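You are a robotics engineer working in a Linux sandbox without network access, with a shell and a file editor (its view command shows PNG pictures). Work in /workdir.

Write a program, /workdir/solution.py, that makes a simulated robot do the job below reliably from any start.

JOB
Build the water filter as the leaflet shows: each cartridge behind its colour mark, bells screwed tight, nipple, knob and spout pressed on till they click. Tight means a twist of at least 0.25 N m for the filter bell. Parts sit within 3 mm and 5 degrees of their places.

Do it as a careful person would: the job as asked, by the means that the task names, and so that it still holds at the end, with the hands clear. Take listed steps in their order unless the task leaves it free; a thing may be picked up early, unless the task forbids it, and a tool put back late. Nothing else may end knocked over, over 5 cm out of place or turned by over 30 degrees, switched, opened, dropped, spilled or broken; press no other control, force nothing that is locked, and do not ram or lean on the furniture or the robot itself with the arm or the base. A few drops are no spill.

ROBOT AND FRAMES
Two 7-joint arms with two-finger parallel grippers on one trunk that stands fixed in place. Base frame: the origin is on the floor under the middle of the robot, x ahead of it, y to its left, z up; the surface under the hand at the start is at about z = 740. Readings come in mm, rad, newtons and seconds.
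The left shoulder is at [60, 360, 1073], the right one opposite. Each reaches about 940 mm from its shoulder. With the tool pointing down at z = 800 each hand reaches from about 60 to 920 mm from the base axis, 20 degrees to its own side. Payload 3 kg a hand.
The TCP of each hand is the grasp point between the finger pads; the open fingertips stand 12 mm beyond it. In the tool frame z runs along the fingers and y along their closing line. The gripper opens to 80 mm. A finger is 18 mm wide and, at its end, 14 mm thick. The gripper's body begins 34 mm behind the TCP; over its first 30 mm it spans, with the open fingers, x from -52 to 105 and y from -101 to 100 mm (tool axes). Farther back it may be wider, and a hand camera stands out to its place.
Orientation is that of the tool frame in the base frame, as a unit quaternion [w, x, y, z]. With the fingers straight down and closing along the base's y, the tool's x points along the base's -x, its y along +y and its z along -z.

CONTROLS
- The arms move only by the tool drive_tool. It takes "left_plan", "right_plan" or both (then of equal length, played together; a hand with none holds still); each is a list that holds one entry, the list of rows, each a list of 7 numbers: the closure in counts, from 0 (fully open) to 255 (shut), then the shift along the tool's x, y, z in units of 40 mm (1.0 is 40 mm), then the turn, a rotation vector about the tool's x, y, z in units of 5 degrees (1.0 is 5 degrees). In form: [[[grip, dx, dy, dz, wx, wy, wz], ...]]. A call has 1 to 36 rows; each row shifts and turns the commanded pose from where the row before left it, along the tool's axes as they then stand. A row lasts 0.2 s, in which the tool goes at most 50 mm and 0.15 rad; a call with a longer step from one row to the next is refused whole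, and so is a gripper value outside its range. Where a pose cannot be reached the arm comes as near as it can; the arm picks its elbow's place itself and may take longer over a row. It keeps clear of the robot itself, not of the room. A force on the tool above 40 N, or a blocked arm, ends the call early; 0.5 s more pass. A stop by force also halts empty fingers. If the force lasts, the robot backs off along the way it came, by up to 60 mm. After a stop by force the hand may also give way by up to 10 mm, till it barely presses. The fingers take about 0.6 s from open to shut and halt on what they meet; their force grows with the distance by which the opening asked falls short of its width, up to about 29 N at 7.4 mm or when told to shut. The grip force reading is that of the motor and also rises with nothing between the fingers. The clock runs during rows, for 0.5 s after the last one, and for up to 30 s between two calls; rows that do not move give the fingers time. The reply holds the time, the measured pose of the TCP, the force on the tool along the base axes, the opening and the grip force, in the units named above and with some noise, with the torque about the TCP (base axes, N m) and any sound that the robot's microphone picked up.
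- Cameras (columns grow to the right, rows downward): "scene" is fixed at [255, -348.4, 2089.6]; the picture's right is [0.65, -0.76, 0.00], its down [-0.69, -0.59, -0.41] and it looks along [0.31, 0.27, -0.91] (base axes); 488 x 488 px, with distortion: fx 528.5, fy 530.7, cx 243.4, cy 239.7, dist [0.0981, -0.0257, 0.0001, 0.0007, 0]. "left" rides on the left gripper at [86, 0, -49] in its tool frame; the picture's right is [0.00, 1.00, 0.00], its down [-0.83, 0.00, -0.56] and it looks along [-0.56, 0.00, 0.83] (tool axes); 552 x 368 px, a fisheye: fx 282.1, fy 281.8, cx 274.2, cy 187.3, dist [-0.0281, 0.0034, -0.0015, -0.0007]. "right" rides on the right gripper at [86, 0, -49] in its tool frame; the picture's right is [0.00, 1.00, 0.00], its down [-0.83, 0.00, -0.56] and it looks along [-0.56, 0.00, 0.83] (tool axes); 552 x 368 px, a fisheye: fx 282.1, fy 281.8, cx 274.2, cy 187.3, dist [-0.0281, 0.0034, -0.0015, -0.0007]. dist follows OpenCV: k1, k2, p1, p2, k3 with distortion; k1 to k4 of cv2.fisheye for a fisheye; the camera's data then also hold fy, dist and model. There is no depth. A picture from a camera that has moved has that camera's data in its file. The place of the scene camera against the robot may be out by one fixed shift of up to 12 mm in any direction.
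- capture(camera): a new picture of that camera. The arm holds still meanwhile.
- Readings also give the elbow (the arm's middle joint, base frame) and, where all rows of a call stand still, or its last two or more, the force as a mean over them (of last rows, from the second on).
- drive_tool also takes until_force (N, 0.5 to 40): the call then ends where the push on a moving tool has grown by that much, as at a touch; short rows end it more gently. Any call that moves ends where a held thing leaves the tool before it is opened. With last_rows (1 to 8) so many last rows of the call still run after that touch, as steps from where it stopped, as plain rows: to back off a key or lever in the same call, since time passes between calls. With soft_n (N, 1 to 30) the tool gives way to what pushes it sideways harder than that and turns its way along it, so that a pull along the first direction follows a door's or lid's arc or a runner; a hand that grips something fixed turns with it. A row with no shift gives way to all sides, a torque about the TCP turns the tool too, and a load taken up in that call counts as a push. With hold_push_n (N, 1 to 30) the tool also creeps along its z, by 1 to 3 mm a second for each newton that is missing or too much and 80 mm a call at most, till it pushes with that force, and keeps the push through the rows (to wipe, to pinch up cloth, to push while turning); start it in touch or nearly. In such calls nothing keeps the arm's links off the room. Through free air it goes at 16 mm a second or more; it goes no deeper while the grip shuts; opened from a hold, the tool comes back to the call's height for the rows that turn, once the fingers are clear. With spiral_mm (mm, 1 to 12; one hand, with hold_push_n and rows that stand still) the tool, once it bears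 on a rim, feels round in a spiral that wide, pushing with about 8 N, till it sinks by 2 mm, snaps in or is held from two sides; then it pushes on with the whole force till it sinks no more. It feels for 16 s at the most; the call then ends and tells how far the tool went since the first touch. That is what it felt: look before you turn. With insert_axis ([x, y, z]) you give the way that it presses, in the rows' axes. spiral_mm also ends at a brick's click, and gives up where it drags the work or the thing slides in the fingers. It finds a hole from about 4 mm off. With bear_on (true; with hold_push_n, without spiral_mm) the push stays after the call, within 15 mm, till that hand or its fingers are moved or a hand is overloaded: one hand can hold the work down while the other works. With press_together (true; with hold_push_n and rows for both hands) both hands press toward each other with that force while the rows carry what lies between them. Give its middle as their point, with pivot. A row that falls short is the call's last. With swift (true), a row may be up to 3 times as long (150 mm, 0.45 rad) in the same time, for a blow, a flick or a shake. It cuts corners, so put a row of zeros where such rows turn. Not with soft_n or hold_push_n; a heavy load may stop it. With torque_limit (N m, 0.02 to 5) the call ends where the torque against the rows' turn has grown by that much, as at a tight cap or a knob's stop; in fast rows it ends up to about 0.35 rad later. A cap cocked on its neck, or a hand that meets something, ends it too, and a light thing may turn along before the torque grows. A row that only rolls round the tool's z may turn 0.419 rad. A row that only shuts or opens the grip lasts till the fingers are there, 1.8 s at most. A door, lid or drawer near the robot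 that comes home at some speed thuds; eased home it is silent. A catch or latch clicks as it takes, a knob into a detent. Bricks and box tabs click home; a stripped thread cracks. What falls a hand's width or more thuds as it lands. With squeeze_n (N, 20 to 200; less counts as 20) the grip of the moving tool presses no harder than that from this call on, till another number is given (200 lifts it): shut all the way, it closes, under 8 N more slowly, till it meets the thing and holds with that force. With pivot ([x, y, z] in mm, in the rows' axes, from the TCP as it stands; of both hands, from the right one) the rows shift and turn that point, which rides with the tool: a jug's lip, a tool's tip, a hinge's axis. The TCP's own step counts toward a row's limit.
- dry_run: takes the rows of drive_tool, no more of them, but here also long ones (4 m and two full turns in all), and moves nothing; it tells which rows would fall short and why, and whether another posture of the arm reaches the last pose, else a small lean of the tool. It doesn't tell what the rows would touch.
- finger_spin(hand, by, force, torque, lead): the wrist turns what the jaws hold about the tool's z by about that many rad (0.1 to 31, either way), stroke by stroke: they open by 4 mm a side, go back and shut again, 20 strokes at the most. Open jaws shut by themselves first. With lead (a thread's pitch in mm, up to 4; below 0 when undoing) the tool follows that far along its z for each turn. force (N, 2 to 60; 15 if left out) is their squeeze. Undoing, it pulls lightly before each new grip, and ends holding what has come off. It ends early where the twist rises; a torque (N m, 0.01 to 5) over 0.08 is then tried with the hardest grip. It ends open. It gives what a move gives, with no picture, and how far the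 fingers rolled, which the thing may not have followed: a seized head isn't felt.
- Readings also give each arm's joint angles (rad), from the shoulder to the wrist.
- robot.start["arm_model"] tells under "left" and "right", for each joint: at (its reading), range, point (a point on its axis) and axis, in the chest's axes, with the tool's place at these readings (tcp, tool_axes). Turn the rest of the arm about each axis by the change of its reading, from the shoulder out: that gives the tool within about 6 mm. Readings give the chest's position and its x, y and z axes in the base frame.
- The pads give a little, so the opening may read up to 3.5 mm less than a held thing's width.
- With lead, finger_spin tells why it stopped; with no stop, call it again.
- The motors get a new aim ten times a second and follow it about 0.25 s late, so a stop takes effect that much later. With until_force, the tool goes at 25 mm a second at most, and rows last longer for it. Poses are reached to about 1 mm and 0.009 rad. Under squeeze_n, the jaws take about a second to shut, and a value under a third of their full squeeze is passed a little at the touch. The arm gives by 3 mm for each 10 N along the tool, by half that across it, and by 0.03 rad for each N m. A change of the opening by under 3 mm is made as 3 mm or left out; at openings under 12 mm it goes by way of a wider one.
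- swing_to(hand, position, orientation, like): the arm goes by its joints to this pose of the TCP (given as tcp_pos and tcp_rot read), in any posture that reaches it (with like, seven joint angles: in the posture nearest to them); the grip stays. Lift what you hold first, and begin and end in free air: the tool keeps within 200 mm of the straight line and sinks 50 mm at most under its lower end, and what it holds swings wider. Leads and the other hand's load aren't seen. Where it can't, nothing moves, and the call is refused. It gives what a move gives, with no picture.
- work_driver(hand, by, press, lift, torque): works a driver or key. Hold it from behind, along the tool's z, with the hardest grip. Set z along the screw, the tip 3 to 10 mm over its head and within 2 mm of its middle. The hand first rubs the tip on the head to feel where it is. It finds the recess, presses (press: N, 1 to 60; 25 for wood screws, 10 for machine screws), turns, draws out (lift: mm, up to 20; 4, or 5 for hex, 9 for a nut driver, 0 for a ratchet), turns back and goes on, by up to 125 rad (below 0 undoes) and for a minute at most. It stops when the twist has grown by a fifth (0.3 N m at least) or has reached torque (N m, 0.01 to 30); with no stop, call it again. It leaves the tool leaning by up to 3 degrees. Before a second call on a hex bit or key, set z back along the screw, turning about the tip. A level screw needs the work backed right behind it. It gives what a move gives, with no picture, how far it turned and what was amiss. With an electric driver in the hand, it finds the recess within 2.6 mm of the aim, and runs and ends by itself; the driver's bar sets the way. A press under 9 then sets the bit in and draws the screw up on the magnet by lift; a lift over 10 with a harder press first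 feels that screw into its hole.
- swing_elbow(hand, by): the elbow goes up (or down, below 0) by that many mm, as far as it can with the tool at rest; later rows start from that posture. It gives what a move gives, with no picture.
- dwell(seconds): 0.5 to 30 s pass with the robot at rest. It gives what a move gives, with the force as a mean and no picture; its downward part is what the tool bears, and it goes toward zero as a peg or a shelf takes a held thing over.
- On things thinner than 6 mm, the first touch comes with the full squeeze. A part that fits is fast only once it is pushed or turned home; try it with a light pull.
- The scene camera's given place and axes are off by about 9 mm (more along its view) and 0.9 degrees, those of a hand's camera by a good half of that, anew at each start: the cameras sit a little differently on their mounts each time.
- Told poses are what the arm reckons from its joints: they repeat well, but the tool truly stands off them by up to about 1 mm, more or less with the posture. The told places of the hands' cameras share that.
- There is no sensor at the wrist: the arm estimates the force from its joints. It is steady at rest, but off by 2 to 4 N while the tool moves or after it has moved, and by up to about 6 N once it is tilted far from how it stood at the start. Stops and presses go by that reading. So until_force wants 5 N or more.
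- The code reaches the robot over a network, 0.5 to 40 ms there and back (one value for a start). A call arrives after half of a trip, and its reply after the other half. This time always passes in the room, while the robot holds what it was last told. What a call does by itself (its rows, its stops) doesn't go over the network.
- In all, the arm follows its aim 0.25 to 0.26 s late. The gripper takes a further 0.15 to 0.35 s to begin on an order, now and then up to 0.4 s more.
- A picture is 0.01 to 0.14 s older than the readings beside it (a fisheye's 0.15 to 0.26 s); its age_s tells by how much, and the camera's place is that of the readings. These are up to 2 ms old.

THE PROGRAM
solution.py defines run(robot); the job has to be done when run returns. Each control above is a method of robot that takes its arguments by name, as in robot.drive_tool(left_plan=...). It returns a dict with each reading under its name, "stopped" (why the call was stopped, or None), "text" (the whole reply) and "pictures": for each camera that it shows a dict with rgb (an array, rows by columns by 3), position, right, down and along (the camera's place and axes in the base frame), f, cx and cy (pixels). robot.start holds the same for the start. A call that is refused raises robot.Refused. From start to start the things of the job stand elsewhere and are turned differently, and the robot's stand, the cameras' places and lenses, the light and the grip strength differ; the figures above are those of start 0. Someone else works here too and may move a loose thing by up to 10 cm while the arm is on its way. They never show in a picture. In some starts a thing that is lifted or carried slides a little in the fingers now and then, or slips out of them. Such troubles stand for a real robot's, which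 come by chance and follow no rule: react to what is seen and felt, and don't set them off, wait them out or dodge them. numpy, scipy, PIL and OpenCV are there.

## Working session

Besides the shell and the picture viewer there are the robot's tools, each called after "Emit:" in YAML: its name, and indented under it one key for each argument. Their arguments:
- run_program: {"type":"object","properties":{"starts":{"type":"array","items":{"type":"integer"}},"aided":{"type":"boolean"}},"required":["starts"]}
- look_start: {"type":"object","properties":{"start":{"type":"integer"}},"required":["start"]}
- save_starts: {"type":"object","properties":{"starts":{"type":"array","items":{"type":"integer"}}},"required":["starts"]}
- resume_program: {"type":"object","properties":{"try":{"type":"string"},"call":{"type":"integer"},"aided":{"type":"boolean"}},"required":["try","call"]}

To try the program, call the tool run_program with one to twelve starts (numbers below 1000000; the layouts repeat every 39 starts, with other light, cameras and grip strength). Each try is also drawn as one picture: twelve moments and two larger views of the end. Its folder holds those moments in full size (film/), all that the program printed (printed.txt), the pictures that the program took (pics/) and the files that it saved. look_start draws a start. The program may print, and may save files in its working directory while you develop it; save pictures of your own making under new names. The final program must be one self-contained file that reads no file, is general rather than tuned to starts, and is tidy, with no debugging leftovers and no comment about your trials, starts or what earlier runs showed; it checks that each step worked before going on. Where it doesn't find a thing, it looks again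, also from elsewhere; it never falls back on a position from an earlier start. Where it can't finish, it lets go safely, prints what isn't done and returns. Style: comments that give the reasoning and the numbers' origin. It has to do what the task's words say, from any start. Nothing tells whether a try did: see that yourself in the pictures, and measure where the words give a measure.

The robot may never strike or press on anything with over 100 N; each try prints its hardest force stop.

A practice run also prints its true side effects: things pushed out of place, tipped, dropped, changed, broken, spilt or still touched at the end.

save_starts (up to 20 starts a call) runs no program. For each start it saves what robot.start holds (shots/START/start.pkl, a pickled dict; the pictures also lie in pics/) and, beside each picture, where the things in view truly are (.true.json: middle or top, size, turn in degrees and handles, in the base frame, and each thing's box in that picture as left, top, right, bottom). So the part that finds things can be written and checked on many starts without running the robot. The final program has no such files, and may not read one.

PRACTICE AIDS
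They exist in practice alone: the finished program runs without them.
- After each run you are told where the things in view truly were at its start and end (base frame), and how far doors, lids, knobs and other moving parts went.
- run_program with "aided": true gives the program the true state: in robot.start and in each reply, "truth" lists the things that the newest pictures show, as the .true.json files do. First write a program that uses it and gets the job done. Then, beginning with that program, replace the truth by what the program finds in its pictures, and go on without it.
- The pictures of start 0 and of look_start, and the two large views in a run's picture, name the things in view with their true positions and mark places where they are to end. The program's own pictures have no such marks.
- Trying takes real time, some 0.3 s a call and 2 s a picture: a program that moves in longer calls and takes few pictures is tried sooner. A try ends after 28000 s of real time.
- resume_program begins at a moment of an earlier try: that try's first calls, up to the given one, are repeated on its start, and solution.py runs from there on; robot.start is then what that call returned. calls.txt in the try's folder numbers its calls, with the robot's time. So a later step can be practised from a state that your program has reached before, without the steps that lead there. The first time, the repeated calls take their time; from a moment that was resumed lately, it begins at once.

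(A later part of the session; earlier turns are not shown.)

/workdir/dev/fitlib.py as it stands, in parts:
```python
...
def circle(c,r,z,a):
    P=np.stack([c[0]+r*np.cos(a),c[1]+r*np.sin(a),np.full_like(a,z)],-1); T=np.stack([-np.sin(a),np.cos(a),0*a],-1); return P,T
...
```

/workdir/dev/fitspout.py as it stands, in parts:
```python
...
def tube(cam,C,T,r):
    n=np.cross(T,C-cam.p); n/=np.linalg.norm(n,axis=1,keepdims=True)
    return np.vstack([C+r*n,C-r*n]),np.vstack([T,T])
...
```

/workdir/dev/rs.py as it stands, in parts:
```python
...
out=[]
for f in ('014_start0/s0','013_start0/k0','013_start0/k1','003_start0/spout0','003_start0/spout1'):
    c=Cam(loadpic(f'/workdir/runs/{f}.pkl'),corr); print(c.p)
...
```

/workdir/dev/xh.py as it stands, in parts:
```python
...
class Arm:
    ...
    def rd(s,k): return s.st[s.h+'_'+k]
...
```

View /workdir/v/a.png

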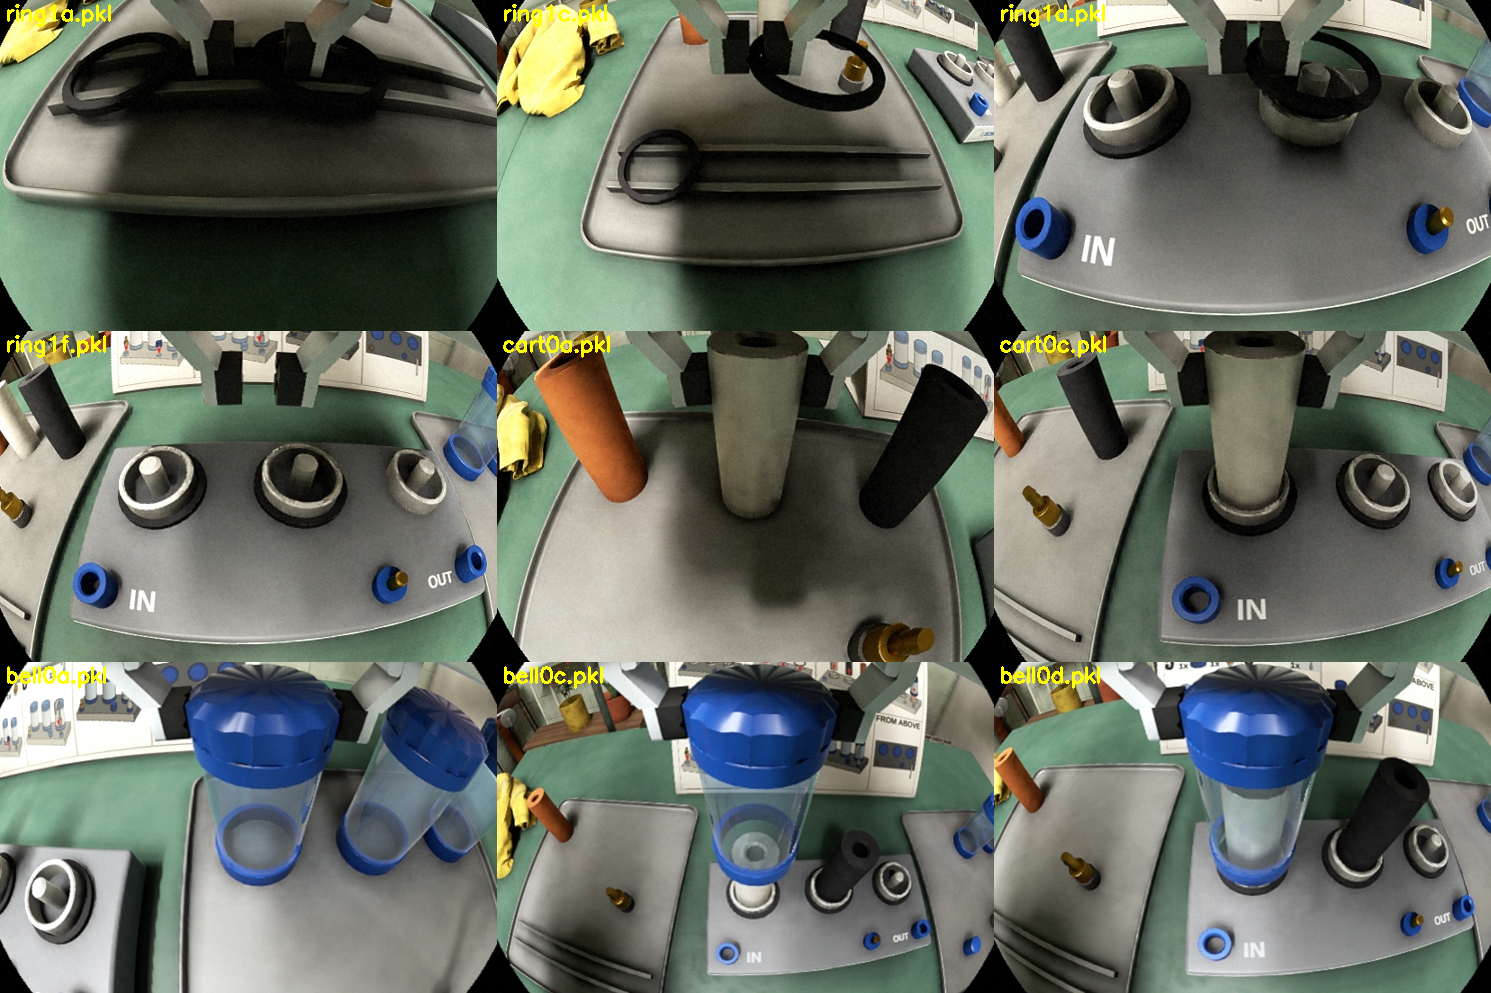

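```bash
cd /workdir/dev; python3 -c "
import pickle;p=pickle.load(open('p0.pkl','rb'));print({k:round(float(v),2) for k,v in p.items()})"
cat > p1_head.py <<'EOF'
"""Builds the water filter: seal rings, cartridges, bells, then nipple, knob and spout.

Things are found with the hand cameras, by laying the outline of each part's known shape
over the edges in the picture. Lengths are in mm, angles in degrees, poses are 4 x 4 matrices.
"""
from collections import namedtuple
from dataclasses import dataclass, field, replace
from functools import cached_property

import cv2
import numpy as np
from scipy.spatial.transform import Rotation


# ---------------------------------------------------------------- geometry

def frame(origin=(0, 0, 0), axes=np.eye(3)):
    pose = np.eye(4)
    pose[:3, :3], pose[:3, 3] = axes, origin
    return pose


def turn(rotvec):
    return Rotation.from_rotvec(rotvec, degrees=True).as_matrix()


def upright(x, y, z, yaw=0.0):
    return frame((x, y, z), turn([0, 0, yaw]))


def apply(pose, points):
    return np.asarray(points, float) @ pose[:3, :3].T + pose[:3, 3]


def inverse(pose):
    return frame(-pose[:3, :3].T @ pose[:3, 3], pose[:3, :3].T)


def nudge(pose, twist, pivot):
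    """The pose shifted by twist[:3] and turned by twist[3:] about the point pivot."""
    return frame(pivot + twist[:3], turn(twist[3:])) @ frame(-np.asarray(pivot)) @ pose


def yaw_of(pose):
    return np.degrees(np.arctan2(pose[1, 0], pose[0, 0]))


def unit(v):
    return v / (np.linalg.norm(v, axis=-1, keepdims=True) + 1e-9)


def gap(a, b):
    """Distance between two points as seen from above."""
    return float(np.hypot(a[0] - b[0], a[1] - b[1]))

EOF
cat > p2_shapes.py <<'EOF'

# ---------------------------------------------------------------- shapes

# An upright cylinder of a part. The letters in `edges` tell which of its edges show well:
# s its two sides, f the near half of its foot, n and b the near and the back half of its top
# rim; with o it is opaque and hides what lies behind it.
Drum = namedtuple("Drum", "r low high edges x y", defaults=(0.0, 0.0))
TUBE_R = 5.0


@dataclass
class Shape:
    """A part about the middle of its foot: drums, straight edges, the middle line of a bent
    tube, and spots (colour, point) that tell it from things of a like outline."""
    drums: list
    spots: list = field(default_factory=list)
    lines: list = field(default_factory=list)
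    tube: list = field(default_factory=list)

    def outline(self, eye):
        """Points on the edges that show from `eye` (own frame), and the edges' directions."""
        spacing = np.linalg.norm(eye) / 90      # about 3 px
        pieces = [segment(a, b, spacing) for a, b in self.lines]
        for d in self.drums:
            facing = np.arctan2(eye[1] - d.y, eye[0] - d.x)
            side = np.arccos(min(1.0, d.r / (gap(eye, (d.x, d.y)) + 1e-9)))
            if "s" in d.edges and side > 0.3:
                for a in (facing - side, facing + side):
                    x, y = d.x + d.r * np.cos(a), d.y + d.r * np.sin(a)
                    pieces.append(segment((x, y, d.low), (x, y, d.high), spacing))
            if "f" in d.edges:
                pieces.append(arc(d, d.low, facing, side, spacing))
            if "n" in d.edges:
                pieces.append(arc(d, d.high, facing, side, spacing))
            if "b" in d.edges and eye[2] > d.high:
                pieces.append(arc(d, d.high, facing + np.pi, np.pi - side, spacing))
        for a, b in zip(self.tube, self.tube[1:]):
            middle, along = segment(a, b, 1.5 * spacing)
            across = np.cross(along, unit(middle - eye))
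            clear = np.linalg.norm(across, axis=1) > 0.4    # a tube seen end on has no sides
            pieces += [((middle + s * TUBE_R * unit(across))[clear], along[clear]) for s in (-1, 1)]
        points, along = (np.vstack(column) for column in zip(*pieces))
        seen = ~self.hides(points, eye, -0.4)
        return points[seen], along[seen]

    def hides(self, points, eye, margin):
        """Which of the points lie behind this shape, grown by `margin` (all in its own frame)."""
        ray = eye - points
        rise = np.where(np.abs(ray[:, 2]) < 1e-6, 1e-6, ray[:, 2])
        hidden = np.zeros(len(points), bool)
        for d in self.drums:
            if "o" in d.edges:
                ends = (np.array([[d.low - margin], [d.high + margin]]) - points[:, 2]) / rise
                first, last = np.maximum(ends.min(0), 0), np.minimum(ends.max(0), 1)
                to_axis = np.array([d.x, d.y]) - points[:, :2]
                t = (to_axis * ray[:, :2]).sum(1) / ((ray[:, :2] ** 2).sum(1) + 1e-9)
                miss = to_axis - np.clip(t, first, last)[:, None] * ray[:, :2]
                hidden |= (first < last) & (np.linalg.norm(miss, axis=1) < d.r + margin)
        for a, b in zip(self.tube, self.tube[1:]):
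            for centre in segment(a, b, 4.0)[0]:
                t = np.clip(((centre - points) * ray).sum(1) / (ray ** 2).sum(1), 0, 1)
                hidden |= np.linalg.norm(points + t[:, None] * ray - centre, axis=1) < TUBE_R + margin
        return hidden


def fractions(length, spacing):
    n = int(np.ceil(length / spacing))
    return (np.arange(n) + 0.5) / max(n, 1)


def segment(a, b, spacing):
    a, b = np.array(a, float), np.array(b, float)
    t = fractions(np.linalg.norm(b - a), spacing)
    return a + t[:, None] * (b - a), np.tile(unit(b - a), (len(t), 1))


def arc(drum, z, middle, half, spacing):
    a = middle + half * (2 * fractions(2 * half * drum.r, spacing) - 1)
    c, s = np.cos(a), np.sin(a)
    return (np.stack([drum.x + drum.r * c, drum.y + drum.r * s, z + 0 * a], 1),
            np.stack([-s, c, 0 * a], 1))

EOF
cat > p3_vision.py <<'EOF'

# ---------------------------------------------------------------- vision

# Colours by the ratios of their channels, wide enough for any colour cast. Dark and pale
# overlap, since the hand's shadow can take most of the light.
COLOURS = {
    "blue": lambda r, g, b: (b > 1.45 * r + 6) & (b > 1.1 * g),
    "brass": lambda r, g, b: (b < 0.6 * r) & (g > 0.5 * r) & (g < 1.15 * r),
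    "orange": lambda r, g, b: (b < 0.6 * r) & (g < 0.7 * r) & (r > 30),
    "black": lambda r, g, b: np.maximum(r, b) < 80,
    "white": lambda r, g, b: (g > 50) & (b > 0.62 * g) & (r > 0.7 * g) & (np.maximum(r, b) < 1.35 * g),
}

Edges = namedtuple("Edges", "view points found normals weights")
Sighting = namedtuple("Sighting", "pose score")


class View:
    """One picture of a hand's fisheye camera, with the hand's state at that moment."""

    def __init__(self, picture, tool, opening, mount):
        self.rgb = cv2.GaussianBlur(picture["rgb"].astype(np.float32), (0, 0), 0.7)
        axes = Rotation.from_matrix(np.array([picture[k] for k in ("right", "down", "along")]).T)
        self.told = frame(picture["position"], axes.as_matrix())
        self.focal = np.array([picture["f"], picture["fy"]])
        self.centre = np.array([picture["cx"], picture["cy"]])
        self.bend = [*picture["dist"][::-1], 1.0]
        self.tool, self.opening = tool, opening
        self.in_front = []      # (shape, pose) of things that may hide what is looked for
        self.set_mount(mount)

    def set_mount(self, mount):
        """`mount` is the camera's true pose in the frame of its told one."""
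        self.camera = self.told @ mount
        self.eye = self.camera[:3, 3]
        # Usable: inside the lens circle and off the fingers. A finger is its tip (18 x 14 mm)
        # and the link that flares out from it toward the gripper's body.
        self.usable = np.zeros(self.rgb.shape[:2], np.uint8)
        cv2.circle(self.usable, tuple(int(c) for c in self.centre), 290, 1, -1)
        self.usable[:3] = self.usable[-3:] = self.usable[:, :3] = self.usable[:, -3:] = 0
        for side in (-1, 1):
            for section in (((-1, 13), (15, 13), (18, -8), (-1, -8)), ((6, -6), (18, -2), (48, -34), (22, -34))):
                corners = [(x, side * (self.opening / 2 + y), z) for x in (-10, 10) for y, z in section]
                hull = cv2.convexHull(np.int32(np.round(self.project(apply(self.tool, corners)))))
                cv2.fillConvexPoly(self.usable, hull, 0)

    def project(self, points):
        p = (points - self.eye) @ self.camera[:3, :3]
        off = np.hypot(p[..., 0], p[..., 1]) + 1e-9
        angle = np.arctan2(off, p[..., 2])
        return p[..., :2] * (angle * np.polyval(self.bend, angle ** 2) / off)[..., None] * self.focal + self.centre

    def pixels(self, points):
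        """Row and column indices of the points; those outside land on the unusable border."""
        uv = np.rint(self.project(points)).astype(int)
        return np.clip(uv[..., 1], 0, len(self.rgb) - 1), np.clip(uv[..., 0], 0, self.rgb.shape[1] - 1)

    def colour(self, points):
        return self.rgb[self.pixels(points)]

    @cached_property
    def directions(self):
        """For each pixel, the doubled angle of the colour's gradient as a complex number. Its
        size nears 1 on any edge with a step of over a tenth of the brightness there."""
        gx, gy = (cv2.Sobel(self.rgb, cv2.CV_32F, *d, scale=1 / 8) for d in ((1, 0), (0, 1)))
        xx, yy, xy = (cv2.GaussianBlur((a * b).sum(2), (0, 0), 0.6) for a, b in ((gx, gx), (gy, gy), (gx, gy)))
        floor = (1.5 + 0.05 * self.rgb.mean(2)) ** 2
        return (xx - yy + 2j * xy) / (xx + yy + floor)

    def outline(self, shape, pose):
        """The shape's outline: points in its own frame, and their normals in the picture."""
        points, along = shape.outline(apply(inverse(pose), self.eye))
        world = apply(pose, points)
        seen = np.ones(len(points), bool)
        for other, place in self.in_front:
            if other is not shape:
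                back = inverse(place)
                seen &= ~other.hides(apply(back, world), apply(back, self.eye), 2.0)
        tangent = unit(self.project(world + 0.1 * along @ pose[:3, :3].T) - self.project(world))
        return points[seen], np.stack([-tangent[seen, 1], tangent[seen, 0]], 1)

    def scores(self, shape, pose, shifts):
        """For each shift of the pose, how well the picture's edges run along the outline (0 to 1).
        An outline that is mostly out of view scores low."""
        points, normals = self.outline(shape, pose)
        at = self.pixels(apply(pose, points) + np.asarray(shifts)[:, None])
        usable = self.usable[at]
        agree = (self.directions[at] * (normals[:, 0] - 1j * normals[:, 1]) ** 2).real
        return (agree * usable).sum(1) / np.maximum(usable.sum(1), max(0.5 * len(points), 12))

    def score(self, shape, pose):
        return float(self.scores(shape, pose, [(0, 0, 0)])[0])

    def coloured(self, shape, pose, shifts):
        """For each shift of the pose: do most of the shape's spots in view have their colour?"""
        right, seen = np.zeros((2, len(shifts)))
        for colour, point in shape.spots:
            at = self.pixels(apply(pose, point) + shifts)
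            right += COLOURS[colour](*self.rgb[at].T) * self.usable[at]
            seen += self.usable[at]
        return right >= 0.7 * np.maximum(seen, min(1, len(shape.spots)))

    def search(self, shape, guess, reach, turns=(0,), count=1):
        """The best sightings of the shape within `reach` of the guess, at its height and turned
        about the vertical by one of `turns`, on a grid of about 1.3 px."""
        step = 1.3 * np.linalg.norm(guess[:3, 3] - self.eye) / self.focal[0]
        ticks = np.arange(-(reach // step), reach // step + 1) * step
        grid = np.stack(np.meshgrid(ticks, ticks, [0.0]), -1).reshape(-1, 3)
        hits = []
        for angle in turns:
            pose = nudge(guess, np.array([0, 0, 0, 0, 0, angle]), guess[:3, 3])
            shifts = grid[self.coloured(shape, pose, grid)]
            # The outline changes little within 40 mm, so one serves each tile of that size.
            tiles, member = np.unique(np.rint(shifts / 40) * 40, axis=0, return_inverse=True)
            for i, tile in enumerate(tiles):
                inside = shifts[member.ravel() == i]
                scores = self.scores(shape, frame(tile) @ pose, inside - tile)
                hits.append(Sighting(frame(inside[scores.argmax()]) @ pose, scores.max()))
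        best = []
        for hit in sorted(hits, key=lambda h: -h.score):
            if len(best) < count and all(gap(hit.pose[:3, 3], b.pose[:3, 3]) > 25 for b in best):
                best.append(hit)
        return best

    def match(self, shape, pose, span):
        """Finds, across each point of the outline, the edge that lies within `span` px."""
        points, normals = self.outline(shape, pose)
        world = apply(pose, points)
        keep = self.usable[self.pixels(world)] > 0
        if not keep.any():
            return Edges(self, points[keep], normals[keep], normals[keep], np.zeros(0))
        points, normals, uv = points[keep], normals[keep], self.project(world[keep])
        steps = np.arange(-span - 0.75, span + 0.76, 0.25)
        profile = 0
        for aside in (-1, 0, 1):
            at = uv[:, None] + steps[:, None] * normals[:, None] + aside * normals[:, None, ::-1] * [1, -1]
            profile = profile + cv2.remap(self.rgb, np.float32(at), None, cv2.INTER_CUBIC) / 3
        slope = np.linalg.norm(profile[:, 4:] - profile[:, :-4], axis=2)
        before, peak, after, steps = slope[:, :-2], slope[:, 1:-1], slope[:, 2:], steps[3:-3]
        strength = peak / (1.5 + 0.05 * profile.mean((1, 2)))[:, None]
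        merit = np.sqrt(strength) * np.exp(-0.5 * (steps / span) ** 2) * (peak >= before) * (peak > after)
        pick = np.arange(len(uv)), merit.argmax(1)
        vertex = (before - after)[pick] / np.minimum((before - 2 * peak + after)[pick], -1e-6)
        offset = steps[pick[1]] + 0.125 * np.clip(vertex, -1, 1)
        weights = np.clip(strength[pick] / 2 - 0.2, 0, 1) * (merit[pick] > 0)
        return Edges(self, points, uv + offset[:, None] * normals, normals, weights)

    def fit(self, shape, pose, slack, pivot=(0, 0, 0), spans=(3, 2, 1.5)):
        """Refines a pose on the edges. `slack` tells how far it may plausibly be off in x, y, z
        and about them, at the shape's point `pivot`."""
        start = pose
        for span in spans:
            pose = solve([self.match(shape, pose, span)], pose, start, slack, pivot, span)[0]
        return Sighting(pose, self.score(shape, pose))


def solve(matches, pose, start, slack, pivot, span, mount=None):
    """Gauss-Newton on the distances (px) between outline and edges, with Cauchy weights against
    stray edges. If a camera mount is given, it is solved for as well. Returns pose and mount."""
    sigma = np.r_[np.maximum(slack, 1e-3), (10, 10, 10, 1, 1, 1) if mount is not None else np.full(6, 1e-3)]
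    for scale in np.array([3, 1.5, 1, 1]) * max(0.35, span / 5):
        centre = apply(pose, pivot)
        drift = np.r_[centre - apply(start, pivot),
                      Rotation.from_matrix(pose[:3, :3] @ start[:3, :3].T).as_rotvec(degrees=True), np.zeros(6)]
        rows, errors = [np.diag(1 / sigma)], [drift / sigma]
        for view, points, found, normals, weights in matches:
            world = apply(pose, points)
            uv = view.project(world)
            error = ((uv - found) * normals).sum(1)
            slope = np.stack([((view.project(world + 0.01 * e) - uv) * normals).sum(1) * 100 for e in np.eye(3)], 1)
            axes = view.camera[:3, :3]
            row = np.hstack([slope, np.radians(np.cross(world - centre, slope)),
                             -slope @ axes, -np.radians(np.cross(world - view.eye, slope)) @ axes])
            trust = weights / np.sqrt(1 + (error / scale) ** 2)
            rows.append(row * trust[:, None])
            errors.append(error * trust)
        step = -np.linalg.lstsq(np.vstack(rows), np.concatenate(errors), rcond=None)[0]
        pose = nudge(pose, step[:6], centre)
        if mount is not None:
            mount = mount @ frame(step[6:9], turn(step[9:]))
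            for edges in matches:
                edges.view.set_mount(mount)
    return pose, mount

EOF
cat > tools.py <<'EOF'
import pickle,json,sys,time
src=''.join(open(f'/workdir/dev/{n}.py').read() for n in ('p1_head','p2_shapes','p3_vision')); exec(src)
np.set_printoptions(suppress=True,precision=2,linewidth=200)
def load(path,mount=np.eye(4),hand=None):
    r=pickle.load(open('/workdir/runs/'+path+'.pkl','rb')); h,pic=list(r['pictures'].items())[0]; rd=r['read']; q=rd[h+'_tcp_rot']
    v=View(pic,frame(rd[h+'_tcp_pos'],Rotation.from_quat([*q[1:],q[0]]).as_matrix()),rd[h+'_opening'],mount); v.raw=pic['rgb']; v.truth=r.get('truth'); v.name=path; return v
def draw(v,items,sc=2,box=None,gam=.75):
    im=(255*(v.raw[:,:,::-1]/255.)**gam).astype(np.uint8); im[v.usable==0]=im[v.usable==0]//2+np.uint8([40,0,40])
    im=cv2.resize(im,None,fx=sc,fy=sc,interpolation=cv2.INTER_CUBIC); allp=[]
    for shape,pose in items:
        P,n=v.outline(shape,pose); uv=(v.project(apply(pose,P))+.5)*sc-.5; allp.append(uv)
        for u,w in uv: cv2.circle(im,(int(round(u*8)),int(round(w*8))),6,(0,0,255),-1,cv2.LINE_AA,3)
    if box:
        uv=np.vstack(allp); c=(uv.min(0)+uv.max(0))/2 if len(uv) else np.array(im.shape[1::-1])/2; im=cv2.getRectSubPix(im,box,(float(int(c[0])),float(int(c[1]))))
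    return np.ascontiguousarray(im[::-1,::-1])
def grid(ims,cols,out='/workdir/v/a.png'):
    ims=list(ims)
    while len(ims)%cols: ims.append(ims[0]*0)
    cv2.imwrite(out,np.vstack([np.hstack(ims[i:i+cols]) for i in range(0,len(ims),cols)]))
def mshow(m): return np.r_[m[:3,3],Rotation.from_matrix(m[:3,:3]).as_rotvec(degrees=True)]
EOF
cat > t_base.py <<'EOF'
from tools import *
D=dict(pitch=86,ny=24,nr=23.3,ni=19.5,nh=14,sr=6.7,sx=112.6,sy=-43,sh=13.5,so=11,si=6,vx=43,vr=9.7,vh=7,vs=3.6,hx=135,hy=65,hb=65)
def base(D):
    d=[]
    for k in(-1,0,1):
        x=k*D['pitch']; y=D['ny']
        d+=[Drum(D['nr'],34,34+D['nh'],'sfbo',x,y),Drum(D['ni'],34+D['nh'],34+D['nh'],'nb',x,y),Drum(D['sr'],48,56,'so',x,y)]
    for x in(-D['sx'],D['sx']): d+=[Drum(D['so'],34,34+D['sh'],'sfbo',x,D['sy']),Drum(D['si'],34+D['sh'],34+D['sh'],'nb',x,D['sy'])]
    d+=[Drum(D['vr'],34,34+D['vh'],'sfbo',D['vx'],D['sy']),Drum(D['vs'],41,51,'so',D['vx'],D['sy'])]
    hx,hy,hb=D['hx'],D['hy'],D['hb']
    lines=[((-hx+5,y,34),(hx-5,y,34)) for y in(-hy,hb)]+[((x,-hy+5,34),(x,hb-5,34)) for x in(-hx,hx)]
    return Shape(d,[('blue',(x,D['sy']-9,40)) for x in(-D['sx'],D['sx'])]+[('blue',(D['vx'],D['sy']-7,39))],lines)
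def calibrate(views,B,guess):
    ms=[]
    for v in views:
        s=v.search(B,guess,18,(-2,-1,0,1,2))
        if not s: print('none',v.name); continue
        f=v.fit(B,s[0].pose,(5,5,5,1,1,2),spans=(4,3,2,1.5)); ms.append(v.match(B,f.pose,1.5)); v.sc=(s[0].score,f.score)
    pose,mount=solve(ms,guess,guess,(30,30,0,0,0,10),(0,0,0),30,np.eye(4))
    pose,mount=solve(ms,pose,guess,(30,30,0,0,0,10),(0,0,0),3,mount)
    for sp in(2,1.5): pose,mount=solve([v.match(B,pose,sp) for v in views],pose,guess,(30,30,0,0,0,10),(0,0,0),sp,mount)
    return pose,mount
if __name__=='__main__':
  B=base(D); out={}
  for s in(12,13,22,27,7,31):
    for h in('left','right'):
        t0=time.time(); v=load(f'016_start{s}/survey_{h}'); tb=[t for t in v.truth if t['name']=='filter base'][0]
        f=v.search(B,upright(700,0,740,-90),220,range(-20,21,2),count=2); t1=time.time()
        views=[load(f'016_start{s}/cal_{h}{i}') for i in range(5)]
        pose,mount=calibrate(views,B,f[0].pose); out[s,h]=pose,mount
        print(s,h,'survey',f[0].pose[:2,3]-tb['centre'][:2],np.array([x.score for x in f]),'cal',pose[:2,3]-tb['centre'][:2],'%.2f'%(yaw_of(pose)-tb['yaw']),'mount',mshow(mount),'t %.1f %.1f'%(t1-t0,time.time()-t1))
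        print('     ',*[ '%s %.2f'%((lambda g:g.pose[:3,3]-pose[:3,3])(v.fit(B,pose,(5,5,0,0,0,2))),v.score(B,pose)) for v in views])
  pickle.dump(out,open('cal.pkl','wb'))
  grid([draw(v,[(B,pose)],1.35) for v in views[1:]],2)
EOF
python3 t_base.py
```

```text
{'x': 664.77, 'y': -26.84, 'yaw': -89.35, 'z': 774.45, 'pitch': 86.44, 'ny': 25.94, 'nr': 23.52, 'nrb': 23.08, 'ni': 19.58, 'nh': 13.96, 'sr': 6.67, 'inx': -113.11, 'outx': 113.11, 'fy': -41.13, 'vy': -41.35, 'inh': 13.44, 'outh': 13.42, 'ir': 5.93, 'vx': 43.2, 'vr': 9.66, 'vh': 6.93, 'vsr': 3.55, 'hx': 135.0, 'hy': 65.0, 'or': 10.85, 'l0': 3.86, 'l1': -0.49, 'l2': -2.22, 'l3': 0.37, 'l4': -0.42, 'l5': -0.27, 'r0': 7.26, 'r1': -1.52, 'r2': -0.94, 'r3': 0.21, 'r4': -0.38, 'r5': 0.25}
12 left survey [-5.38  1.95] [0.68 0.06] cal [-0.36 -0.  ] -0.39 mount [ 0.16  8.02  8.    0.83 -0.79 -0.06] t 0.1 0.5
      [ 0.25 -0.02 -0.  ] 0.76 [ 0.02 -0.12 -0.  ] 0.77 [ 0.   -0.25  0.  ] 0.78 [ 0.1   0.05 -0.  ] 0.75 [-0.15  0.2  -0.  ] 0.73
12 right survey [ -3.08 -11.72] [0.69] cal [0.23 0.31] 0.05 mount [ 4.09 -0.62 -8.76 -0.23  0.5  -0.1 ] t 0.1 0.4
      [ 0.26  0.22 -0.  ] 0.78 [ 0.03 -0.05  0.  ] 0.81 [-0.03  0.03 -0.  ] 0.80 [ 0.09 -0.13  0.  ] 0.76 [-0.21  0.12 -0.  ] 0.74
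13 left survey [-0.12  1.04] [0.66 0.07] cal [0.36 0.52] 0.28 mount [-5.84 -2.82  2.72 -0.21  0.66 -0.53] t 0.2 0.5
      [ 0.16  0.21 -0.  ] 0.73 [-0.03 -0.33 -0.  ] 0.73 [-0.28  0.05  0.  ] 0.76 [-0.   -0.04  0.  ] 0.70 [0.09 0.13 0.  ] 0.73
13 right survey [6.88 3.36] [ 0.66 -0.01] cal [ 0.57 -1.13] -1.08 mount [ 1.71 -0.61  5.78  0.13 -0.25 -0.39] t 0.2 0.5
      [-0.06  0.12  0.  ] 0.77 [-0.11 -1.16  0.  ] 0.75 [-1.03  1.77  0.  ] 0.69 [-1.12  0.11  0.  ] 0.68 [-1.11  0.23  0.  ] 0.60
22 left survey [-4.53  0.23] [0.66] cal [ 0.46 -0.33] -0.61 mount [-3.39  0.31  3.29 -0.05  0.09 -0.15] t 0.1 0.4
      [ 0.11 -0.12 -0.  ] 0.74 [-0.1  -0.02 -0.  ] 0.77 [-0.02  0.09  0.  ] 0.74 [ 0.09 -0.13 -0.  ] 0.72 [0.01 0.08 0.  ] 0.73
22 right survey [2.22 4.43] [0.78] cal [0.56 0.55] 0.09 mount [-4.46 -3.42  0.76 -0.17  0.2   0.01] t 0.1 0.5
      [ 0.15  0.25 -0.  ] 0.80 [ 0.08 -0.02  0.  ] 0.82 [-0.02 -0.11 -0.  ] 0.78 [ 0.08  0.01 -0.  ] 0.79 [-0.56 -0.02  0.  ] 0.73
27 left survey [-6.2   1.74] [0.71 0.03] cal [0.13 1.47] 0.09 mount [-3.3   2.26  1.34 -0.02  0.58 -0.71] t 0.2 0.4
      [-0.3   0.09 -0.  ] 0.74 [ 0.04  0.04 -0.  ] 0.77 [ 0.31 -0.34 -0.  ] 0.77 [ 0.76 -0.1   0.  ] 0.73 [-0.65  0.21  0.  ] 0.72
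27 right survey [-1.66  6.36] [0.67 0.08] cal [-0.92  1.56] 0.03 mount [ 1.88 -1.77  5.41 -0.5  -0.16 -0.6 ] t 0.2 0.4
      [ 0.21 -0.41 -0.  ] 0.78 [-0.02  0.23  0.  ] 0.78 [ 0.1   0.14 -0.  ] 0.81 [0.03 0.03 0.  ] 0.76 [-0.27 -0.25 -0.  ] 0.75
7 left survey [3.55 1.63] [ 0.74 -0.01] cal [-0.39  0.92] -0.04 mount [-3.1   0.13 -0.44  0.57  0.04 -0.3 ] t 0.2 0.5
      [-0.05  0.01 -0.  ] 0.75 [-0.06 -0.1  -0.  ] 0.79 [-0.08 -0.    0.  ] 0.77 [ 0.42 -0.02 -0.  ] 0.77 [-0.33  0.23  0.  ] 0.75
7 right survey [-3.21 -5.12] [0.71 0.05] cal [-0.13 -0.04] 0.19 mount [ 1.28  3.34 -3.01  0.26  0.31 -0.05] t 0.2 0.4
      [-0.07  0.04 -0.  ] 0.78 [-0.    0.09  0.  ] 0.79 [-0.07 -0.04 -0.  ] 0.82 [0.21 0.09 0.  ] 0.77 [-0.38 -0.11  0.  ] 0.75
31 left survey [2.51 4.56] [0.71 0.08] cal [-0.24  1.4 ] 0.31 mount [-2.99 -0.07 -4.6   0.31  0.08 -0.01] t 0.2 0.5
      [-0.11  0.03 -0.  ] 0.74 [-0.01 -0.09 -0.  ] 0.77 [-0.03 -0.17  0.  ] 0.80 [ 0.4   0.12 -0.  ] 0.76 [-0.51  0.23  0.  ] 0.75
31 right survey [-6.63 11.47] [0.7  0.09] cal [-0.51  2.08] 0.47 mount [-3.95  2.93  9.43 -0.18  0.05 -0.43] t 0.2 0.4
      [ 0.55  0.01 -0.  ] 0.78 [-0.08 -0.05  0.  ] 0.79 [-0.02  0.   -0.  ] 0.83 [-0.08  0.11  0.  ] 0.80 [ 0.06 -0.05  0.  ] 0.75
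```

View /workdir/v/a.png

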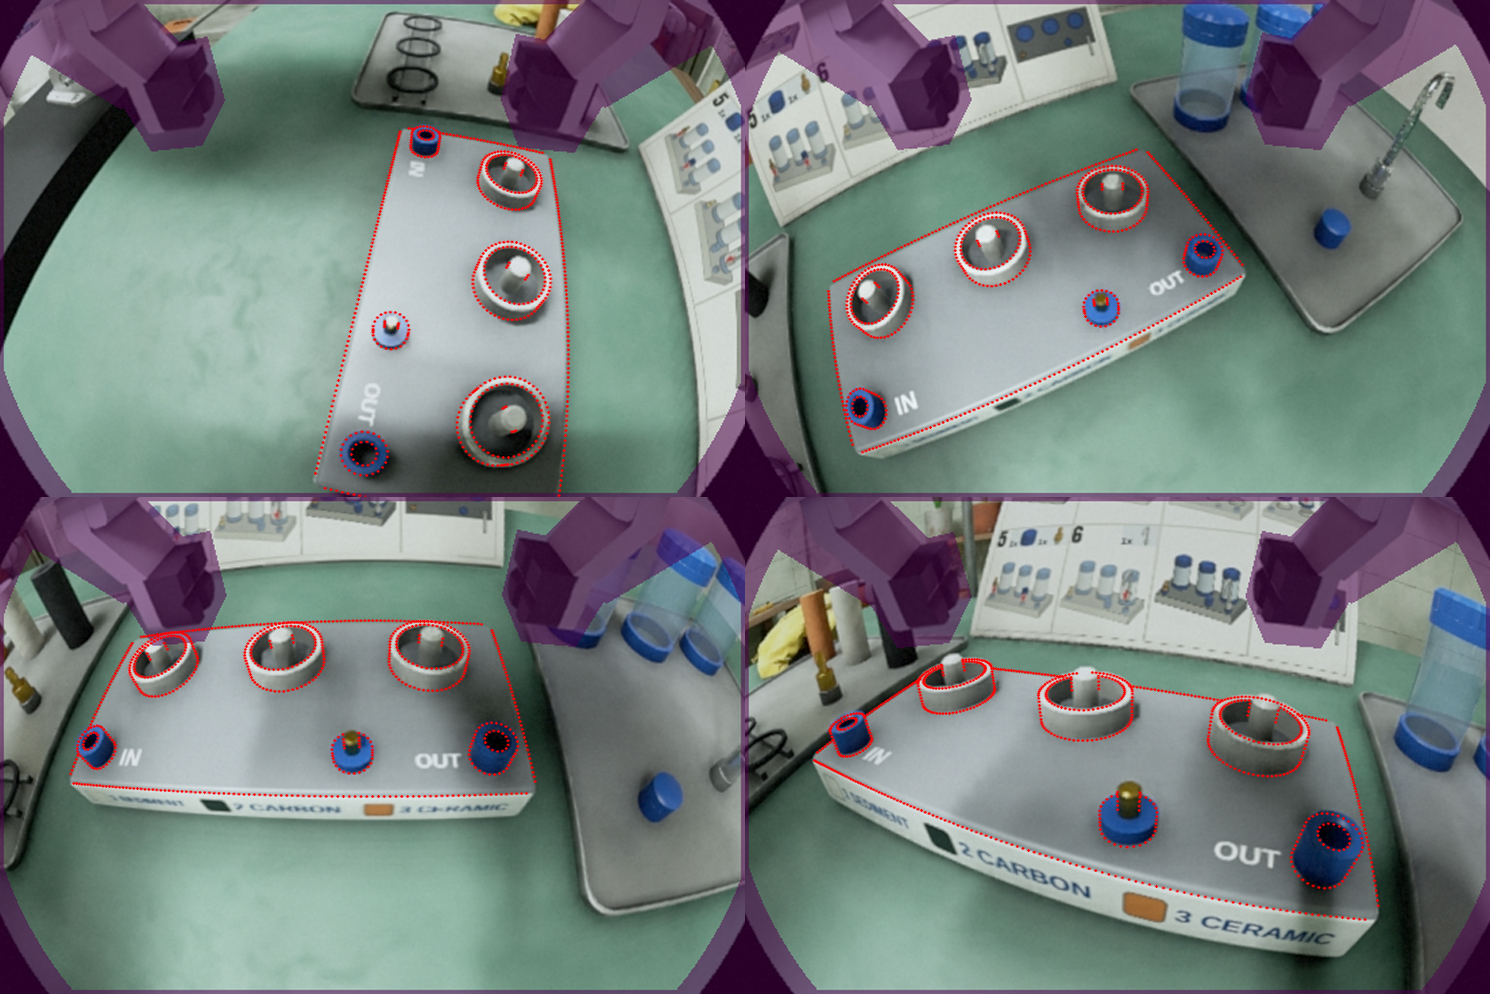

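```bash
cd /workdir/dev; cat >> tools.py <<'EOF'
from scipy.spatial import cKDTree
def dimstep(build,D,keys,items,span=1.5,sig=1.0):
    """one Gauss-Newton step on dimensions; items = [(view,pose)]"""
    S=build(D); M=[v.match(S,p,span) for v,p in items]
    def res(D):
        S=build(D); o=[]
        for (v,p),m in zip(items,M):
            P,n=v.outline(S,p); uv=v.project(apply(p,P)); u0=v.project(apply(p,m.points))
            if not len(u0): continue
            i=cKDTree(np.hstack([uv,3*n])).query(np.hstack([u0,3*m.normals]))[1]
            o.append(((uv[i]-m.found)*n[i]).sum(1))
        return np.concatenate(o)
    w=np.concatenate([m.weights for m in M]); r=res(D); J=np.stack([np.clip((res({**D,k:D[k]+.1})-r)/.1,-8,8) for k in keys],1); x=np.zeros(len(keys))
    for _ in range(6):
        t=w/np.sqrt(1+((r+J@x)/.4)**2); x=-np.linalg.lstsq(np.vstack([J*t[:,None],np.eye(len(keys))/sig]),np.r_[r*t,np.zeros(len(keys))],rcond=None)[0]
    return {**D,**{k:round(float(D[k]+d),2) for k,d in zip(keys,x)}},np.median(np.abs(r[w>.3]))
EOF
cat > t_base2.py <<'EOF'
from t_base import *
B=base(D); cal=pickle.load(open('cal.pkl','rb'))
views=[load(f'016_start13/cal_right{i}') for i in range(5)]; v=load('016_start13/survey_right'); g=v.search(B,upright(700,0,740,-90),220,range(-20,21,2))[0].pose; print(yaw_of(g),g[:3,3])
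for v in views:
    s=v.search(B,g,18,(-2,-1,0,1,2))[0]; f=v.fit(B,s.pose,(5,5,5,1,1,2),spans=(4,3,2,1.5)); print(mshow(s.pose),s.score,mshow(f.pose),f.score)
sets={k:[load(f'016_start{k[0]}/cal_{k[1]}{i}',cal[k][1]) for i in range(5)] for k in cal if k!=(13,'right')}
for h in('left','right'):
    vs=[load(f'004_start0/cal_{h}{i}') for i in range(9)]; cal[0,h]=calibrate(vs,B,upright(667,-27,740,-89)); sets[0,h]=vs
for it in range(5):
    D,med=dimstep(base,D,[k for k in D if k!='pitch'],[(v,cal[k][0]) for k in sets for v in sets[k]]); B=base(D); print(med,D)
    for k in sets: cal[k]=solve([v.match(B,cal[k][0],1.5) for v in sets[k]],cal[k][0],cal[k][0],(30,30,0,0,0,10),(0,0,0),1.5,cal[k][1])
pickle.dump(cal,open('cal.pkl','wb')); print(mshow(cal[0,'left'][1]),mshow(cal[0,'right'][1]),cal[0,'left'][0][:2,3],cal[0,'right'][0][:2,3])
EOF
python3 t_base2.py
```

```text
-89.99999999999999 [767.88  20.36 740.  ]
[762.54  16.8  740.     0.     0.   -90.  ] 0.6572131336129527 [758.41  15.51 747.52  -0.05   0.8  -90.02] 0.7856395160390562
[764.05  13.99 740.     0.     0.   -90.  ] 0.5788714118603692 [760.97  11.69 747.4   -1.32   1.35 -90.08] 0.807078901079813
[761.5   15.26 740.     0.     0.   -90.  ] 0.5754602776926586 [760.27  16.24 742.84  -0.16  -0.37 -90.61] 0.6501035590832438
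[765.47  13.15 740.    -0.    -0.   -91.  ] 0.421502560210654 [762.63  13.22 743.09  -0.55  -0.72 -91.49] 0.5413389531434699
[762.98  13.51 740.    -0.    -0.   -91.  ] 0.3687523275209692 [760.39  13.52 742.4    0.25  -0.03 -90.38] 0.49560812270343285
0.4402994875034665 {'pitch': 86, 'ny': 24.04, 'nr': 23.31, 'ni': 19.59, 'nh': 14.16, 'sr': 6.51, 'sx': 112.58, 'sy': -42.94, 'sh': 13.85, 'so': 10.85, 'si': 6.04, 'vx': 43.14, 'vr': 9.78, 'vh': 6.79, 'vs': 3.79, 'hx': 134.2, 'hy': 65.02, 'hb': 63.59}
0.35854470865055454 {'pitch': 86, 'ny': 24.04, 'nr': 23.31, 'ni': 19.59, 'nh': 14.19, 'sr': 6.47, 'sx': 112.53, 'sy': -42.9, 'sh': 13.93, 'so': 10.81, 'si': 6.03, 'vx': 43.17, 'vr': 9.78, 'vh': 6.79, 'vs': 3.82, 'hx': 134.05, 'hy': 64.99, 'hb': 63.17}
0.3378033504049245 {'pitch': 86, 'ny': 24.03, 'nr': 23.3, 'ni': 19.58, 'nh': 14.16, 'sr': 6.46, 'sx': 112.47, 'sy': -42.87, 'sh': 13.94, 'so': 10.81, 'si': 6.03, 'vx': 43.17, 'vr': 9.77, 'vh': 6.82, 'vs': 3.82, 'hx': 133.95, 'hy': 64.96, 'hb': 63.04}
0.33122773402658534 {'pitch': 86, 'ny': 24.02, 'nr': 23.3, 'ni': 19.57, 'nh': 14.11, 'sr': 6.46, 'sx': 112.42, 'sy': -42.85, 'sh': 13.93, 'so': 10.81, 'si': 6.03, 'vx': 43.16, 'vr': 9.76, 'vh': 6.8, 'vs': 3.81, 'hx': 133.88, 'hy': 64.93, 'hb': 62.97}
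0.3292187477599463 {'pitch': 86, 'ny': 24.03, 'nr': 23.3, 'ni': 19.56, 'nh': 14.06, 'sr': 6.45, 'sx': 112.38, 'sy': -42.84, 'sh': 13.9, 'so': 10.8, 'si': 6.03, 'vx': 43.15, 'vr': 9.77, 'vh': 6.76, 'vs': 3.81, 'hx': 133.81, 'hy': 64.91, 'hb': 62.92}
[ 4.67 -1.13 -0.97  0.22 -0.47 -0.38] [ 6.42 -1.9   0.38  0.1  -0.4   0.55] [666.61 -25.99] [666.79 -27.71]
```

```bash
cd /workdir/dev; cat > t_prof.py <<'EOF'
from tools import *
cal=pickle.load(open('cal.pkl','rb')); ML,MR=cal[0,'left'][1],cal[0,'right'][1]
def side(v,c,z0,z1,w,sc):
    d=unit(v.eye[:2]-c); t=np.array([-d[1],d[0]]); s,z=np.meshgrid(np.arange(-w,w,1/sc),np.arange(z1,z0,-1/sc))
    uv=np.float32(v.project(np.stack([c[0]+s*t[0],c[1]+s*t[1],z],-1))); im=cv2.remap(v.raw[:,:,::-1].copy(),uv,None,cv2.INTER_CUBIC); im=(255*(im/255.)**.7).astype(np.uint8)
    for zz in range(int(z0)//5*5+5,z1,5):
        im[int((z1-zz)*sc),::6]=(0,0,255)
        if zz%10==0: cv2.putText(im,str(zz),(0,int((z1-zz)*sc)),0,.35,(0,255,255))
    for ss in range(-int(w)//5*5+5,w,5): im[::6,int((ss+w)*sc)]=(0,0,255)
    print(v.name,v.eye); return cv2.copyMakeBorder(im,0,750-len(im),0,0,0)
ims=[side(load('003_start0/bell0',MR),np.array([753.6,-328]),725,875,36,5),side(load('003_start0/spout0',MR),np.array([753.6,-328]),725,875,36,5),
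 side(load('013_start0/k2',MR),np.array([576,-265]),735,775,18,10),side(load('012_start0/n2',ML),np.array([679,219]),735,800,15,10)]
cv2.imwrite('/workdir/v/a.png',np.hstack(ims))
EOF
python3 t_prof.py
```

```text
Traceback (most recent call last):
  File "/workdir/dev/t_prof.py", line 11, in <module>
    ims=[side(load('003_start0/bell0',MR),np.array([753.6,-328]),725,875,36,5),side(load('003_start0/spout0',MR),np.array([753.6,-328]),725,875,36,5),
              ~~~~^^^^^^^^^^^^^^^^^^^^^^^
  File "/workdir/dev/tools.py", line 5, in load
    r=pickle.load(open('/workdir/runs/'+path+'.pkl','rb')); h,pic=list(r['pictures'].items())[0]; rd=r['read']; q=rd[h+'_tcp_rot']
                                                                                                     ~^^^^^^^^
KeyError: 'read'
```

View /workdir/v/a.png

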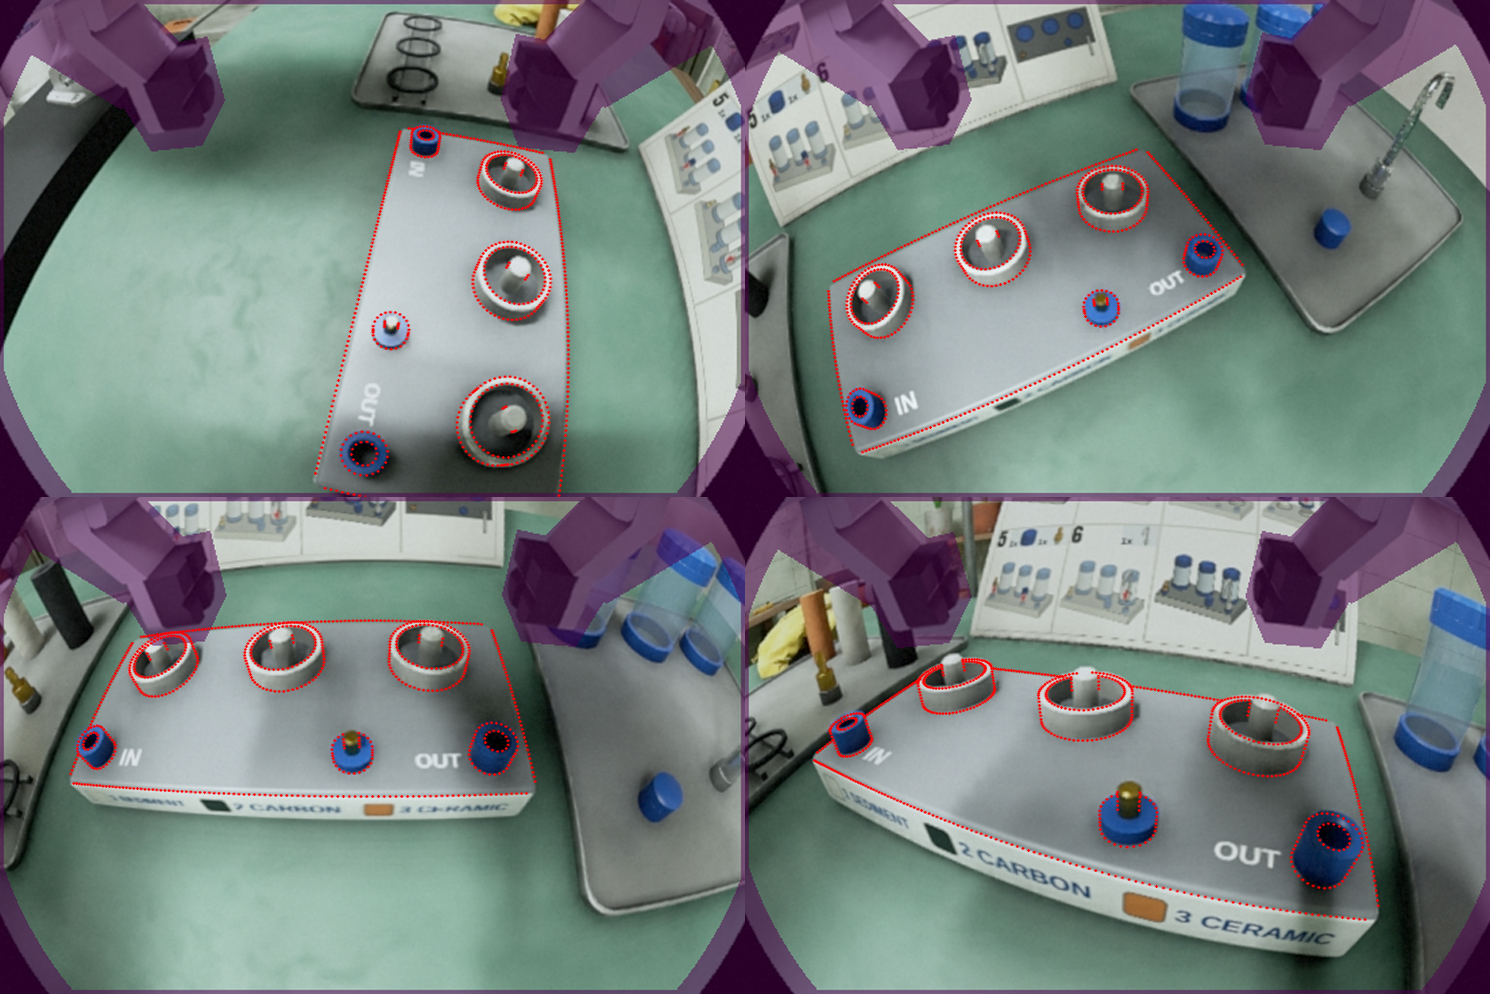

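```bash
cd /workdir/dev; python3 - <<'EOF'
s=open('tools.py').read()
s=s.replace("rd=r['read']; q=rd[h+'_tcp_rot']\n","rd=r.get('read')\n    if rd is None:\n        A=np.array([pic['right'],pic['down'],pic['along']]).T@np.array([[0,1,0],[-.829,0,-.559],[-.559,0,.829]]); Q=Rotation.from_matrix(A); q=Q.as_quat(); rd={h+'_tcp_rot':[q[3],*q[:3]],h+'_tcp_pos':pic['position']-Q.apply([86,0,-49]),h+'_opening':80}\n    q=rd[h+'_tcp_rot']\n")
open('tools.py','w').write(s)
EOF
python3 t_prof.py
```

```text
003_start0/bell0 [ 662.02 -321.28  978.74]
003_start0/spout0 [ 410.85 -320.58  814.21]
013_start0/k2 [ 478.02 -259.28  785.71]
012_start0/n2 [577.31 213.9  778.93]
```

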